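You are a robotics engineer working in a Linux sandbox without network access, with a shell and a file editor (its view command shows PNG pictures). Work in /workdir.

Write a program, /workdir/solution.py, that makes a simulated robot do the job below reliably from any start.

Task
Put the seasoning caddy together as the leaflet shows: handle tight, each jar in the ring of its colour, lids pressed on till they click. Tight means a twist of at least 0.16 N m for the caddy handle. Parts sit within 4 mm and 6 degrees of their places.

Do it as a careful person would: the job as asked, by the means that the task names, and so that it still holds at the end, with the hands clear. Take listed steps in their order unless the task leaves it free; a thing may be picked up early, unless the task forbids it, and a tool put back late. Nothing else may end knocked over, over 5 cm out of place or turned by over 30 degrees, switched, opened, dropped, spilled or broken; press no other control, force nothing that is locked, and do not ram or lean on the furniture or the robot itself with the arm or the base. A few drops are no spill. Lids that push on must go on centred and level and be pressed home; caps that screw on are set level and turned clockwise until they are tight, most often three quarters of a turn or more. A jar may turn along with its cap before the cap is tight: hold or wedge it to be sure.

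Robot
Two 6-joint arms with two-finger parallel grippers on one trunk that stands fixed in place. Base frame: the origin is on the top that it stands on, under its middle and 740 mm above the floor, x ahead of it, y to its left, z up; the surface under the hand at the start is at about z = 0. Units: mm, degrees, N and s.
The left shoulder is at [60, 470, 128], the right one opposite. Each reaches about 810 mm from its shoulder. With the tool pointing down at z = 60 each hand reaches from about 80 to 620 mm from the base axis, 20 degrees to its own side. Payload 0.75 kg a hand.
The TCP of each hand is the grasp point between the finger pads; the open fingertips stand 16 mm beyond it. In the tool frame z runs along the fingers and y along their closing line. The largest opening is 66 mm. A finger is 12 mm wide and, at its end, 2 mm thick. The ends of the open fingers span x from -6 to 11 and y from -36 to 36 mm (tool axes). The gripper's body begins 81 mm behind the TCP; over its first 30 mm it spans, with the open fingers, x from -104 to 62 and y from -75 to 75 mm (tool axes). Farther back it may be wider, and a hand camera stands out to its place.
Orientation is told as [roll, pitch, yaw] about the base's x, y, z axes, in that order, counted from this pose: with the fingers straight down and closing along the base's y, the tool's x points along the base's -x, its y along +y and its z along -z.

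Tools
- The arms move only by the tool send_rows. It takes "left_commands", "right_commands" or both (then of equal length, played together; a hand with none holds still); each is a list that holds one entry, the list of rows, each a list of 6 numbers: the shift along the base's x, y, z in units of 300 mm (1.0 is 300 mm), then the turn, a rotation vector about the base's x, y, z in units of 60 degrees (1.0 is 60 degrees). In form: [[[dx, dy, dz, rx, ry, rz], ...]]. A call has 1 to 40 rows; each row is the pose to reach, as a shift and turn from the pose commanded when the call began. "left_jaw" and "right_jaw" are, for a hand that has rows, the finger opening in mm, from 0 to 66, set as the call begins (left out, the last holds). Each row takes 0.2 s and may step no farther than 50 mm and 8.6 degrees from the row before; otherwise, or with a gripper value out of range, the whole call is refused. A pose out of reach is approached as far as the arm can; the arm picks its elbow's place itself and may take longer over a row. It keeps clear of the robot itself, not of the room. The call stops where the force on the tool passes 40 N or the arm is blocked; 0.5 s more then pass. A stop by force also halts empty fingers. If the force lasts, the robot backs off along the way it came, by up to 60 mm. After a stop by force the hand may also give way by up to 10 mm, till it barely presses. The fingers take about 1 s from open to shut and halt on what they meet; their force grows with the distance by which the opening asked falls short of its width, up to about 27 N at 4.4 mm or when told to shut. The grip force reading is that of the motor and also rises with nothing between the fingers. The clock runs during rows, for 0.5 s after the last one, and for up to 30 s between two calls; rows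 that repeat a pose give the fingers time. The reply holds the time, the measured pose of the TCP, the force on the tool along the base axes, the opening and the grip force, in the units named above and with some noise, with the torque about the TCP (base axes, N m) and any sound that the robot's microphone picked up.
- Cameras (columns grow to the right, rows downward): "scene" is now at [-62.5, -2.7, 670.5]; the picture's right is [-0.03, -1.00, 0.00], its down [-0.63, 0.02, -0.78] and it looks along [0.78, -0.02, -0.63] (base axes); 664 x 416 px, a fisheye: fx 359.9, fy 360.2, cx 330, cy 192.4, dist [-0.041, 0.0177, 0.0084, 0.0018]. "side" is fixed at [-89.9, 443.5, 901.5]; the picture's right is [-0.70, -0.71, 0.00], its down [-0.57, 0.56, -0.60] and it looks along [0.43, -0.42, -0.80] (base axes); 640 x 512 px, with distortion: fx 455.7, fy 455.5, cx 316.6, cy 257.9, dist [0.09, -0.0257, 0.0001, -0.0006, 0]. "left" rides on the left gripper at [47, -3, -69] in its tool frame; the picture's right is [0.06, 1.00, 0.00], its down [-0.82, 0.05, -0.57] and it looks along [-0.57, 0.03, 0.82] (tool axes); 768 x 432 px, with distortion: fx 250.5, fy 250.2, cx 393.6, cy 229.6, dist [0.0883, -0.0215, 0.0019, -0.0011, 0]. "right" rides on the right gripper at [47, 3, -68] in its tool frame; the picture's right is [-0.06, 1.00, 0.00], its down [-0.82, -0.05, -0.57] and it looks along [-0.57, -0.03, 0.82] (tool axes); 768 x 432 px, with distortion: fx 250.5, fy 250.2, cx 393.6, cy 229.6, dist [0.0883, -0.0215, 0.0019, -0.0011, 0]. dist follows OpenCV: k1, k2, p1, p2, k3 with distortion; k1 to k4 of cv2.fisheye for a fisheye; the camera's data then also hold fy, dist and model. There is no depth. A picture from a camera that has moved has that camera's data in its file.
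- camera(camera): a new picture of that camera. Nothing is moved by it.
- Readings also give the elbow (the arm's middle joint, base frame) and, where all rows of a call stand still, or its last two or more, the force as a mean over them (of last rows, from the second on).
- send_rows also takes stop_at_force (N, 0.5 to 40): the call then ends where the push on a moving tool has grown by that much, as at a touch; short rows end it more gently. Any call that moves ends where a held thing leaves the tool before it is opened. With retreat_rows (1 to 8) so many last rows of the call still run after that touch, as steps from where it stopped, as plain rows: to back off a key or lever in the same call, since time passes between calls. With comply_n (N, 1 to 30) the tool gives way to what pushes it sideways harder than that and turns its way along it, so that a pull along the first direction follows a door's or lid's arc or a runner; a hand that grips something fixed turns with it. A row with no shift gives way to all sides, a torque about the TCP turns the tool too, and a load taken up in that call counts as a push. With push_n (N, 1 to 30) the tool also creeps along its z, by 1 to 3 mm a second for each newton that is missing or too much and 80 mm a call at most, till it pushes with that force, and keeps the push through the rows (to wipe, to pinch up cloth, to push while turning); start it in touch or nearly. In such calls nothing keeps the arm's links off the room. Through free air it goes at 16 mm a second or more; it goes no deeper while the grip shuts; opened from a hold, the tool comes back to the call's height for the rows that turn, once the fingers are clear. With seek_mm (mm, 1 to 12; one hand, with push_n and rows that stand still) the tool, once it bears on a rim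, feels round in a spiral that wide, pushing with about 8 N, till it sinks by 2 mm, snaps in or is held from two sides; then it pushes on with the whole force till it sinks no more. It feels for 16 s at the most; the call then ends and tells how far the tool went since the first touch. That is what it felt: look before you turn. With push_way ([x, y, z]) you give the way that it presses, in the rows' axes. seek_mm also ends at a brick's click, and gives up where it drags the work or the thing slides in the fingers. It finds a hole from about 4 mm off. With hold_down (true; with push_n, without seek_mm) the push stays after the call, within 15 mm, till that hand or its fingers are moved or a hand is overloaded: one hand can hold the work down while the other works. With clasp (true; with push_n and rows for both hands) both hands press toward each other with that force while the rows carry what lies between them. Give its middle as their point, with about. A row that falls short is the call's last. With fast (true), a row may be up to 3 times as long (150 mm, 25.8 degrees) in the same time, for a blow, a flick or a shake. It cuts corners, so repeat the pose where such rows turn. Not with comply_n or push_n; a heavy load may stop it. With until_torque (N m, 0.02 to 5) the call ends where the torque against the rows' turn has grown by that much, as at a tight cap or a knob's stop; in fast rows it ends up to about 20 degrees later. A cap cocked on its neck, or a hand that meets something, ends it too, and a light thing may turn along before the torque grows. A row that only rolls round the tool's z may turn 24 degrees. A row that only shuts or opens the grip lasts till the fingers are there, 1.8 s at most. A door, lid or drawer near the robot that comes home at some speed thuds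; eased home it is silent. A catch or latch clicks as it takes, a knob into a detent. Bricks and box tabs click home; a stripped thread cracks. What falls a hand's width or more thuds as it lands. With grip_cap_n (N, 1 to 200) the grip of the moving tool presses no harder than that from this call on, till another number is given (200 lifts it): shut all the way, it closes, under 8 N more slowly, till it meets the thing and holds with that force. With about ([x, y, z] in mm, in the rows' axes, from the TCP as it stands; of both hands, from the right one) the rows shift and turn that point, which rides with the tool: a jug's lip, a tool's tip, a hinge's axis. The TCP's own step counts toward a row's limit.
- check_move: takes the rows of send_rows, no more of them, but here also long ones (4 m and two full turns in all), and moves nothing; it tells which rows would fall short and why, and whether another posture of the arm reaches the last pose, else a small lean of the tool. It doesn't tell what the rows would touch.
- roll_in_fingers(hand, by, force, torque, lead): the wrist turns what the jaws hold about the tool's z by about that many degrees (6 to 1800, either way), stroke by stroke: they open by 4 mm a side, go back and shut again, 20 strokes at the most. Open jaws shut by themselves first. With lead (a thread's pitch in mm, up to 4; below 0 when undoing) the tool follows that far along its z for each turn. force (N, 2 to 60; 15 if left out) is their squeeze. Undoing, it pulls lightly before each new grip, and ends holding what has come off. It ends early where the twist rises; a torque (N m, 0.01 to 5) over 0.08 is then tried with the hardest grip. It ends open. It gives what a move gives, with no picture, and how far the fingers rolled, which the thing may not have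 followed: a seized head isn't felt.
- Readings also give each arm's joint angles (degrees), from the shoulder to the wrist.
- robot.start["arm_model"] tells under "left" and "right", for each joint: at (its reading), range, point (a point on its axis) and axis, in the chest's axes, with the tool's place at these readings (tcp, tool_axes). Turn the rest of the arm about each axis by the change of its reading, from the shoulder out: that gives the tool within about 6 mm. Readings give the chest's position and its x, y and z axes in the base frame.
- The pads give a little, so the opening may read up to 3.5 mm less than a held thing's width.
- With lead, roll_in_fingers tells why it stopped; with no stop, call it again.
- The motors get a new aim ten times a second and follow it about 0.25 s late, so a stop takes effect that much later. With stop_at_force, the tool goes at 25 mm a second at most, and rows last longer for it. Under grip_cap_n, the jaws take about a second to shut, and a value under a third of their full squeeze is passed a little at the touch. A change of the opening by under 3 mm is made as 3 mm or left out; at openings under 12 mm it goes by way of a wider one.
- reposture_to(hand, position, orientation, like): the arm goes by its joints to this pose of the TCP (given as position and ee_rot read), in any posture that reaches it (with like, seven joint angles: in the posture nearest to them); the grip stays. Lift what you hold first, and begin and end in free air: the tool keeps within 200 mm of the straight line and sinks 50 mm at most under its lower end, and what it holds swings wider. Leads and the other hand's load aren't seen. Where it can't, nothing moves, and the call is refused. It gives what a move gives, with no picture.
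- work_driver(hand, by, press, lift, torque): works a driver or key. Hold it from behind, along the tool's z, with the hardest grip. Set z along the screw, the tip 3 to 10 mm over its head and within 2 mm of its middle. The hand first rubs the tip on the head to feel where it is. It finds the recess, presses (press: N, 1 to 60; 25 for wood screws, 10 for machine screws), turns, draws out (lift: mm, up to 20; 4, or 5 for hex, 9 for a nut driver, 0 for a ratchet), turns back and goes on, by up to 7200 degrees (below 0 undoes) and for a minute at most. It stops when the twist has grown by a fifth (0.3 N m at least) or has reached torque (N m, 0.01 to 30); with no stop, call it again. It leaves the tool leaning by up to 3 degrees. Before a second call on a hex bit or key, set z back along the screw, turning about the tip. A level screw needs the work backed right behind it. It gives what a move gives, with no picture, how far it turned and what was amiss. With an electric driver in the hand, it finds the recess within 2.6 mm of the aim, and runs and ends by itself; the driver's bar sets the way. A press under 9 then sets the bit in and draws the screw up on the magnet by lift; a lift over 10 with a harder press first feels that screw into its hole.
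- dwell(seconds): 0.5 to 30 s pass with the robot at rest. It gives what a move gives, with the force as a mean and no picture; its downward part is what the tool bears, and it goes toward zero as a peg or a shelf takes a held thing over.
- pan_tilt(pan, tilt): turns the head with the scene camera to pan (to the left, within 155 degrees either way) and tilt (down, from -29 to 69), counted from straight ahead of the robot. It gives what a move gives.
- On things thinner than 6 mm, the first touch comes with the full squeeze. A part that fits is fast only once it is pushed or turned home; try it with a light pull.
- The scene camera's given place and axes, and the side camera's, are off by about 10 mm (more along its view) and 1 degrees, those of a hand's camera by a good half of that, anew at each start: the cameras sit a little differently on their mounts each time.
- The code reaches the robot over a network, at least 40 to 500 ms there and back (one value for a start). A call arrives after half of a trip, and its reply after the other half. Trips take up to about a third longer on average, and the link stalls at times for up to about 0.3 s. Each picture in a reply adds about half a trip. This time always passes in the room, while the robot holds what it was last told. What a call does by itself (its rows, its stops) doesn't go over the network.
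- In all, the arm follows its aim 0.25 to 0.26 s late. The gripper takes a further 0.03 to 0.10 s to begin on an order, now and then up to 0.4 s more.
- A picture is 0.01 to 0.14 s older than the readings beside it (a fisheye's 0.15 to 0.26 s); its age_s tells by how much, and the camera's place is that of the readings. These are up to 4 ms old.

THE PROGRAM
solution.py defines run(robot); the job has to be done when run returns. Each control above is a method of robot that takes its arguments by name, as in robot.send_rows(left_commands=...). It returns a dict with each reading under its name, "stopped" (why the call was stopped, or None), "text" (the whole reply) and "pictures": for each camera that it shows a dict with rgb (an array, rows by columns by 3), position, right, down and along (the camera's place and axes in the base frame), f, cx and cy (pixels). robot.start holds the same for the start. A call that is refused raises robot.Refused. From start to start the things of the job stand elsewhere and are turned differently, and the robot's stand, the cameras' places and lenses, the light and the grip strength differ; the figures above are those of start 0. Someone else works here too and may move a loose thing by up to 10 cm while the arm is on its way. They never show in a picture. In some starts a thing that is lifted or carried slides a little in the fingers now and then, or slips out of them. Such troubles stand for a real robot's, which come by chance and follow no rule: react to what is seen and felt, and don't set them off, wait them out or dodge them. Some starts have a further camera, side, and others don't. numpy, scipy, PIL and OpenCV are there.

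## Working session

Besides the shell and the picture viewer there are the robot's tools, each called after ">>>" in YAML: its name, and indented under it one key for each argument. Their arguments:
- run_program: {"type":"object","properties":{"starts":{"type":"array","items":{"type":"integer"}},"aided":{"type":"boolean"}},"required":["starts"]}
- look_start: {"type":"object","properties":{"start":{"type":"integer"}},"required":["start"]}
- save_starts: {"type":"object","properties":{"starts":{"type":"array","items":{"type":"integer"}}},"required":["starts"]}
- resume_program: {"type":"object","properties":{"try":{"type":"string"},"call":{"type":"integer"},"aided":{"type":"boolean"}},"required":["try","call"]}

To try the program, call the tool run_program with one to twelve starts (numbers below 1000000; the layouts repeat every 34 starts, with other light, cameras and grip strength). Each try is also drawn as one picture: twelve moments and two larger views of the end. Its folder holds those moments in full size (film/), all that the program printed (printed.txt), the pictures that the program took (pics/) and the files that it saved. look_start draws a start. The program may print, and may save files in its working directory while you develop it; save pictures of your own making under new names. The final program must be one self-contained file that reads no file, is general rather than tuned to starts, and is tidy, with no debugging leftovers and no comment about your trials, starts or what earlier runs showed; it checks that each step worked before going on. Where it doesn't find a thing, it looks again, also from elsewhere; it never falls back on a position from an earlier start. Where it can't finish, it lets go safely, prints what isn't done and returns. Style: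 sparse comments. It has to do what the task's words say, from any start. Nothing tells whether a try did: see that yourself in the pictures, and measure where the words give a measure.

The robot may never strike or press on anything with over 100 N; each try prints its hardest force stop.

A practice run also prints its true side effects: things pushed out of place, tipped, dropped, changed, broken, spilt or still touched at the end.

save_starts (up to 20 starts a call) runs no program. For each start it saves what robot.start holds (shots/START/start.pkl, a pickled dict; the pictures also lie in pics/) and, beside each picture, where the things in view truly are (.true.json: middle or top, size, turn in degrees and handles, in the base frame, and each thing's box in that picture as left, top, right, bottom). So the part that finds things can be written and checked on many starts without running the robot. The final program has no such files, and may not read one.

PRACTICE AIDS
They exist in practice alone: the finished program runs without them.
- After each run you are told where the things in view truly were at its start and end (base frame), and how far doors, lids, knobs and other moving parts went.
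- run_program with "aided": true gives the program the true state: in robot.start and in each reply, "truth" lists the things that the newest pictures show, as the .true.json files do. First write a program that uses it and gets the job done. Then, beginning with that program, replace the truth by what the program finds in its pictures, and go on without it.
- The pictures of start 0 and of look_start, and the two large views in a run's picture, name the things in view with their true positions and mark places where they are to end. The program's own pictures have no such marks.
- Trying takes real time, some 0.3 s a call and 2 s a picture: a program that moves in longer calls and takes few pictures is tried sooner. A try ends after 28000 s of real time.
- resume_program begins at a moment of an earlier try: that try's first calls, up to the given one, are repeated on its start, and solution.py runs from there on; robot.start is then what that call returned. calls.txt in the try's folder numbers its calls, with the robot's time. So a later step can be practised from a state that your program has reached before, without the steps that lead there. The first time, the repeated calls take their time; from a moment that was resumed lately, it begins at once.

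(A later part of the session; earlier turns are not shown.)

>>> resume_program:
  try: "010_start5"
  call: 180
  aided: true

```text
start 5: the program ran to its end; ended at 493 s after 99 calls; force stops 0; side effects: caddy jar is still touched; picture: runs/016_start5/film.png
truly, at the start (base frame, mm): caddy base middle [300.0, -130.0, 31.0], turned -90.0 degrees; brass spacer middle [167.0, 232.0, 13.0], turned -54.0 degrees; brass spacer middle [440.0, 229.0, 23.0], turned -114.0 degrees; brass spacer middle [515.0, 274.0, 13.0], turned -156.0 degrees; brass spacer middle [331.0, 305.0, 13.0], turned 80.0 degrees; jar holder plate middle [325.0, 110.0, 23.0], turned -90.0 degrees; chilli flake jar middle [446.0, -231.0, 38.0], turned -152.0 degrees; seasoning spoon middle [420.0, -310.0, 65.0], turned -90.0 degrees; sugar jar middle [288.0, -382.0, 43.0], turned 77.0 degrees; seasoning spoon middle [420.0, -380.0, 65.0], turned -90.0 degrees; peanut jar middle [340.0, -456.0, 43.0], turned -90.0 degrees; seasoning spoon middle [420.0, -450.0, 65.0], turned -90.0 degrees; green chilli jar middle [268.0, -603.0, 33.0], turned 141.0 degrees; seasoning spoon middle [420.0, -520.0, 65.0], turned -90.0 degrees; caddy handle middle [492.0, 149.0, 12.0], turned 141.0 degrees; jar lid middle [251.0, -463.0, 23.0], turned 5.0 degrees
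truly, at the end (base frame, mm): caddy base middle [302.0, -128.0, 31.0], turned -88.0 degrees; brass spacer middle [385.0, -206.0, 31.0], turned -129.0 degrees; brass spacer middle [219.0, -52.0, 31.0], turned -151.0 degrees; brass spacer middle [378.0, -45.0, 31.0], turned 56.0 degrees; jar holder plate middle [303.0, -130.0, 37.0], turned -88.0 degrees; chilli flake jar middle [446.0, -231.0, 38.0], turned -152.0 degrees; seasoning spoon middle [420.0, -310.0, 65.0], turned -90.0 degrees; sugar jar middle [264.0, -177.0, 81.0], turned 107.0 degrees; seasoning spoon middle [420.0, -380.0, 65.0], turned -90.0 degrees; peanut jar middle [340.0, -456.0, 43.0], turned -90.0 degrees; seasoning spoon middle [420.0, -450.0, 65.0], turned -90.0 degrees; green chilli jar middle [268.0, -603.0, 33.0], turned 141.0 degrees; seasoning spoon middle [420.0, -520.0, 65.0], turned -90.0 degrees; caddy handle middle [492.0, 149.0, 12.0], turned 141.0 degrees; jar lid middle [251.0, -463.0, 23.0], turned 5.0 degrees; jar lid middle [250.0, -326.0, 23.0], turned 29.0 degrees
```

```bash
cd /workdir && grep -v "travel\|load\|caddy 0" runs/016_start5/out.txt | sed 's/\.0\b//g' | cut -c1-200
```

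```text
233 find_large plate 0.76 [3.9 -3.2 0 0 0 2.5]
233 plan jar [286 -386 42.5] 0.44 right hold 4 cost 0.00 0.00 0.00 to [262 -177 16] True
235   spot jar 0.78 [0 0.2 0.5 0.5 0.1 0]
237     arrive [-0.7 -0.7 1] 1.02
238     arrive [0 -1.2 0.6] 1.20
239     arrive [-0.1 -0.5 0] 0.52
241   closed 51.60 [0.1 -0.7 1.3 0 0 -0.3]
244 hover [261 -177 104] [303 -134 49.8] [([303, -129, 37], 0, [24, 50]), ([261, -173, 103], 0, [70, 136])]
246   p (0, 0) [0.6 0.6 3.4] [0.3 0.5 1.7] [263 -176 86.2] [([303, -129, 37], 0, [24, 50]), ([263, -173, 86], 1, [52, 120])] [0 -0.1 0.1 0 0 0]
248   p (0, 0) [0.6 0.6 0.5] [-0.5 0.8 1.1] [263 -176 83.3] [([303, -129, 37], 0, [24, 50]), ([263, -173, 83], 1, [49, 117])] [0 -0.3 0 0 0 0]
250   p (0, 0) [0.5 0.5 -2] [0.2 1 0] [263 -176 80.8] [([303, -129, 37], 0, [24, 50]), ([263, -173, 80], 2, [46, 114])] [0.1 -0.2 0.1 0 0 0]
252   p (0, 0) [1.5 0 -4.4] [0.5 1 0.9] [264 -177 78.4] [([303, -129, 37], 0, [24, 50]), ([264, -173, 78], 2, [44, 112])] [-0.1 -0.2 0 0.1 -0.1 0]
254   p (0, 0) [0.9 -0.3 -7.1] [-0.1 0.9 1.3] [263 -177 75.8] [([303, -129, 37], 0, [24, 50]), ([263, -174, 76], 2, [42, 110])] [-0.1 -0.4 0 0.1 0 0]
256   p (0, 0) [1.2 -0.7 -10.4] [-0.3 1.4 0.9] [263 -177 72.5] [([303, -129, 37], 0, [24, 50]), ([263, -174, 73], 2, [39, 107])] [-0.1 -0.2 0 0 0 0]
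258   p (0, 0) [0.8 -0.9 -13.5] [-0.1 1.8 1.3] [263 -178 69.4] [([303, -129, 37], 0, [24, 50]), ([263, -174, 69], 2, [35, 103])] [-0.1 -0.2 -0.1 0 0 0]
260   p (0, 0) [0.7 -1.2 -16.7] [-0.6 1 1.2] [263 -178 66.2] [([303, -129, 37], 0, [24, 50]), ([263, -174, 66], 2, [32, 100])] [0 -0.1 0.2 0.1 0 0.1]
262   p (0, 0) [0.6 -1 -19.7] [0.8 1 1.2] [263 -178 63.1] [([303, -129, 37], 0, [24, 50]), ([263, -174, 63], 2, [29, 97])] [-0.1 0 0 0.1 0 0]
265 hover [262 -178 105] [303 -134 49.8] [([302, -130, 37], 0, [24, 50]), ([262, -174, 105], 2, [71, 140])]
267   p (-3, 0) [-2.8 -0.1 4.6] [-0.4 0.8 1.6] [259 -177 87.4] [([302, -130, 37], 0, [24, 50]), ([259, -173, 87], 1, [54, 121])] [-0.1 0.1 -0.2 0.1 0 0]
269   p (-3, 0) [-2.9 -0.2 1.2] [0.6 0.4 1.6] [259 -177 84.1] [([302, -130, 37], 0, [24, 50]), ([259, -173, 84], 1, [50, 118])] [0.2 -0.1 -0.1 0 0 0]
271   p (-3, 0) [-2.7 0.2 -0.2] [-1 -0.7 7.7] [259 -177 82.7] [([302, -130, 37], 0, [24, 50]), ([259, -173, 83], 1, [49, 117])] [0.2 -0.2 -0.1 0 0 0.1]
273   p (-3, 0) [-2.6 1.1 -0.2] [-0.8 -2.2 10.3] [259 -176 82.6] [([302, -130, 37], 0, [24, 50]), ([259, -172, 83], 1, [49, 116])] [0.3 -0.3 0.1 0.1 0 0]
275   p (-3, 0) [-2.6 1.3 -0.2] [-1 -2.9 9.5] [259 -176 82.6] [([302, -129, 37], 0, [24, 50]), ([259, -172, 83], 1, [49, 116])] [0.3 -0.3 0.1 0.1 0 0]
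277 hover [263 -178 104] [303 -134 49.9] [([302, -130, 37], 0, [24, 50]), ([262, -175, 103], 2, [70, 137])]
279   p (0, 3) [0.9 4.1 5.2] [0.7 0.1 1.8] [263 -173 88.1] [([302, -130, 37], 0, [24, 50]), ([262, -169, 88], 2, [54, 122])] [-0.2 0.1 0 0.1 0 0.1]
281   p (0, 3) [0.8 4.5 1.4] [0.9 0.2 1.1] [263 -172 84.3] [([302, -130, 37], 0, [24, 50]), ([263, -169, 84], 2, [50, 118])] [-0.2 -0.1 -0.1 0 0 0.1]
283   p (0, 3) [1 4.5 0.3] [1.4 -0.6 9.3] [263 -172 83.1] [([302, -129, 37], 0, [24, 50]), ([263, -169, 83], 1, [50, 117])] [-0.1 0 -0.2 0.2 0 0]
285   p (0, 3) [1.1 4.8 0.3] [1 -0.8 10.1] [263 -172 83.1] [([302, -129, 37], 0, [24, 50]), ([263, -169, 83], 1, [50, 117])] [-0.1 -0.1 -0.1 0.1 0 0]
287   p (0, 3) [1.2 4.9 0.3] [0.1 -1.9 12.7] [263 -172 83.1] [([302, -129, 37], 0, [24, 50]), ([263, -169, 83], 1, [50, 117])] [-0.1 0 -0.1 0.1 0 0]
289 hover [262 -177 106] [303 -134 49.8] [([302, -129, 37], 0, [24, 50]), ([262, -173, 106], 1, [73, 140])]
291   p (3, 0) [2.1 0.5 2.5] [-0.3 1.3 1.6] [264 -176 85.3] [([302, -129, 37], 0, [24, 50]), ([264, -173, 85], 2, [51, 119])] [-0.4 0.2 -0.1 0 0 0]
293   p (3, 0) [2.1 0.3 -1.8] [0.6 1 0.8] [264 -177 81.1] [([302, -129, 37], 0, [24, 50]), ([264, -173, 81], 2, [47, 115])] [-0.2 0.3 0.2 0 0 0]
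295   p (3, 0) [1.8 0.1 -4.7] [-0.2 1.3 0.5] [264 -177 78.2] [([302, -129, 37], 0, [24, 50]), ([264, -173, 78], 2, [44, 112])] [-0.1 0.1 0.1 0.1 0 0]
297   p (3, 0) [1.7 0.2 -9.1] [-0.6 0.7 0.7] [264 -177 73.8] [([302, -129, 37], 0, [24, 50]), ([264, -173, 74], 2, [40, 108])] [-0.1 0.1 0.1 0 0 0]
299   p (3, 0) [1.6 -0.4 -13.9] [0 0.5 1.5] [264 -177 69] [([302, -129, 37], 0, [24, 50]), ([263, -174, 69], 2, [35, 103])] [-0.2 0.1 0 0.2 0 0]
301   p (3, 0) [1.4 -0.5 -17.3] [-0.2 1.2 1.1] [263 -177 65.5] [([302, -129, 37], 0, [24, 50]), ([263, -174, 66], 2, [32, 99])] [0.1 -0.1 0 0.1 0 0]
303   p (3, 0) [2.1 -0.3 -20.1] [-0.8 1 1] [264 -177 62.7] [([303, -129, 37], 0, [24, 50]), ([264, -174, 63], 2, [29, 96])] [0.1 0.1 0 0.2 0 0.2]
305   p (3, 0) [1.9 -0.3 -23.7] [0 0.8 1.3] [264 -177 59.1] [([303, -129, 37], 0, [24, 50]), ([264, -174, 59], 2, [25, 93])] [0 0.2 0.2 0.1 0 0.2]
307   p (3, 0) [1.6 -0.7 -26.9] [0.3 -0.1 2.1] [264 -178 55.9] [([303, -129, 37], 0, [24, 50]), ([264, -174, 55], 2, [21, 89])] [0.4 0 0.2 0.1 -0.1 0.2]
310 hover [263 -175 102] [303 -134 49.8] [([303, -130, 37], 0, [24, 50]), ([262, -172, 101], 1, [68, 135])]
312   p (0, -3) [0.9 -4.8 6.7] [0.1 0.9 0.6] [264 -182 89.6] [([303, -130, 37], 0, [24, 50]), ([264, -178, 90], 2, [56, 124])] [0.1 0 0.1 0.1 0 0]
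314   p (0, -3) [1.1 -5 3.9] [0.3 1.6 0.9] [264 -182 86.7] [([303, -130, 37], 0, [24, 50]), ([264, -178, 87], 2, [53, 121])] [-0.2 0 0.1 0.1 0 0]
316   p (0, -3) [0.8 -5.5 0.7] [-0.1 0.7 1.1] [263 -182 83.5] [([303, -130, 37], 0, [24, 50]), ([263, -179, 83], 2, [50, 117])] [0.1 -0.1 0.2 0.2 -0.1 0]
318   p (0, -3) [0.9 -4.5 0] [-1 2 6.3] [263 -182 82.8] [([303, -130, 37], 0, [24, 50]), ([263, -179, 83], 2, [49, 117])] [0 0.1 0.3 0.1 0 0]
320   p (0, -3) [1.3 -2.1 -0.7] [0.7 4.2 8.2] [264 -179 82.1] [([303, -130, 37], 0, [24, 50]), ([264, -177, 82], 4, [47, 117])] [-0.1 0.1 0.1 0.1 0 0]
322   p (0, -3) [1.7 -1.1 -1.4] [0.2 3.4 7.5] [264 -179 81.4] [([303, -130, 37], 0, [24, 50]), ([264, -177, 82], 5, [46, 118])] [0 -0.2 0.2 0 0 0]
324   p (0, -3) [1.9 -0.7 -1.6] [-1.1 1.8 7.8] [264 -178 81.2] [([303, -130, 37], 0, [24, 50]), ([264, -177, 82], 5, [45, 118])] [0 -0.3 0.2 0.1 0 0]
324 mem 154 cpu 3.73
```

```bash
cd /workdir && python3 - <<'E'
import cv2,numpy as np,glob
fs=[f'runs/015_start5/ov_{n:04d}_load.jpg' for n in (244,279,423)]+[f'runs/016_start5/ov_{n:04d}_load.jpg' for n in (244,265,310)]
ims=[cv2.resize(cv2.imread(f),(420,420)) for f in fs]
cv2.imwrite('view/a.png',np.vstack([np.hstack(ims[:3]),np.hstack(ims[3:])]))
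E
grep load runs/016_start5/out.txt; ls runs/015_start5 | head -30; cat runs/015_start5/printed.txt | head
```

```text
244   load 51.60 [0.5 0.4] [0.7 -0.3 0 -1.4 -0.3 0.1] [7.8 0.1 7.4 0.8 2.3 0.1]
265   load 51.60 [0.5 0.3] [0.1 0.1 -0.5 0.1 0.7 -0.1] [7.6 0.3 8.0 -0.1 -8.8 0.5]
277   load 51.60 [0.5 0.4] [0.1 -0.3 -0.3 -0.4 -0.8 -0.1] [-1.4 -0.1 -3.5 0.2 15.4 -0.4]
289   load 51.60 [0.5 0.4] [-0.2 0.3 -0.5 -0.3 -0.4 0] [6.0 0 9.1 -0.6 -7.2 -0.6]
310   load 51.60 [0.5 0.5] [-0.1 -0.1 -0.3 0 -0.4 0] [1.4 0.1 -4.1 0.3 8.3 -0.2]
arm.txt
calls.txt
film
film.png
log.pkl
out.txt
ov_0235_spot.jpg
ov_0244_caddy.jpg
ov_0244_load.jpg
ov_0279_load.jpg
ov_0314_load.jpg
ov_0351_load.jpg
ov_0388_load.jpg
ov_0423_load.jpg
pics
printed.txt
probe.pkl
solution.py
```

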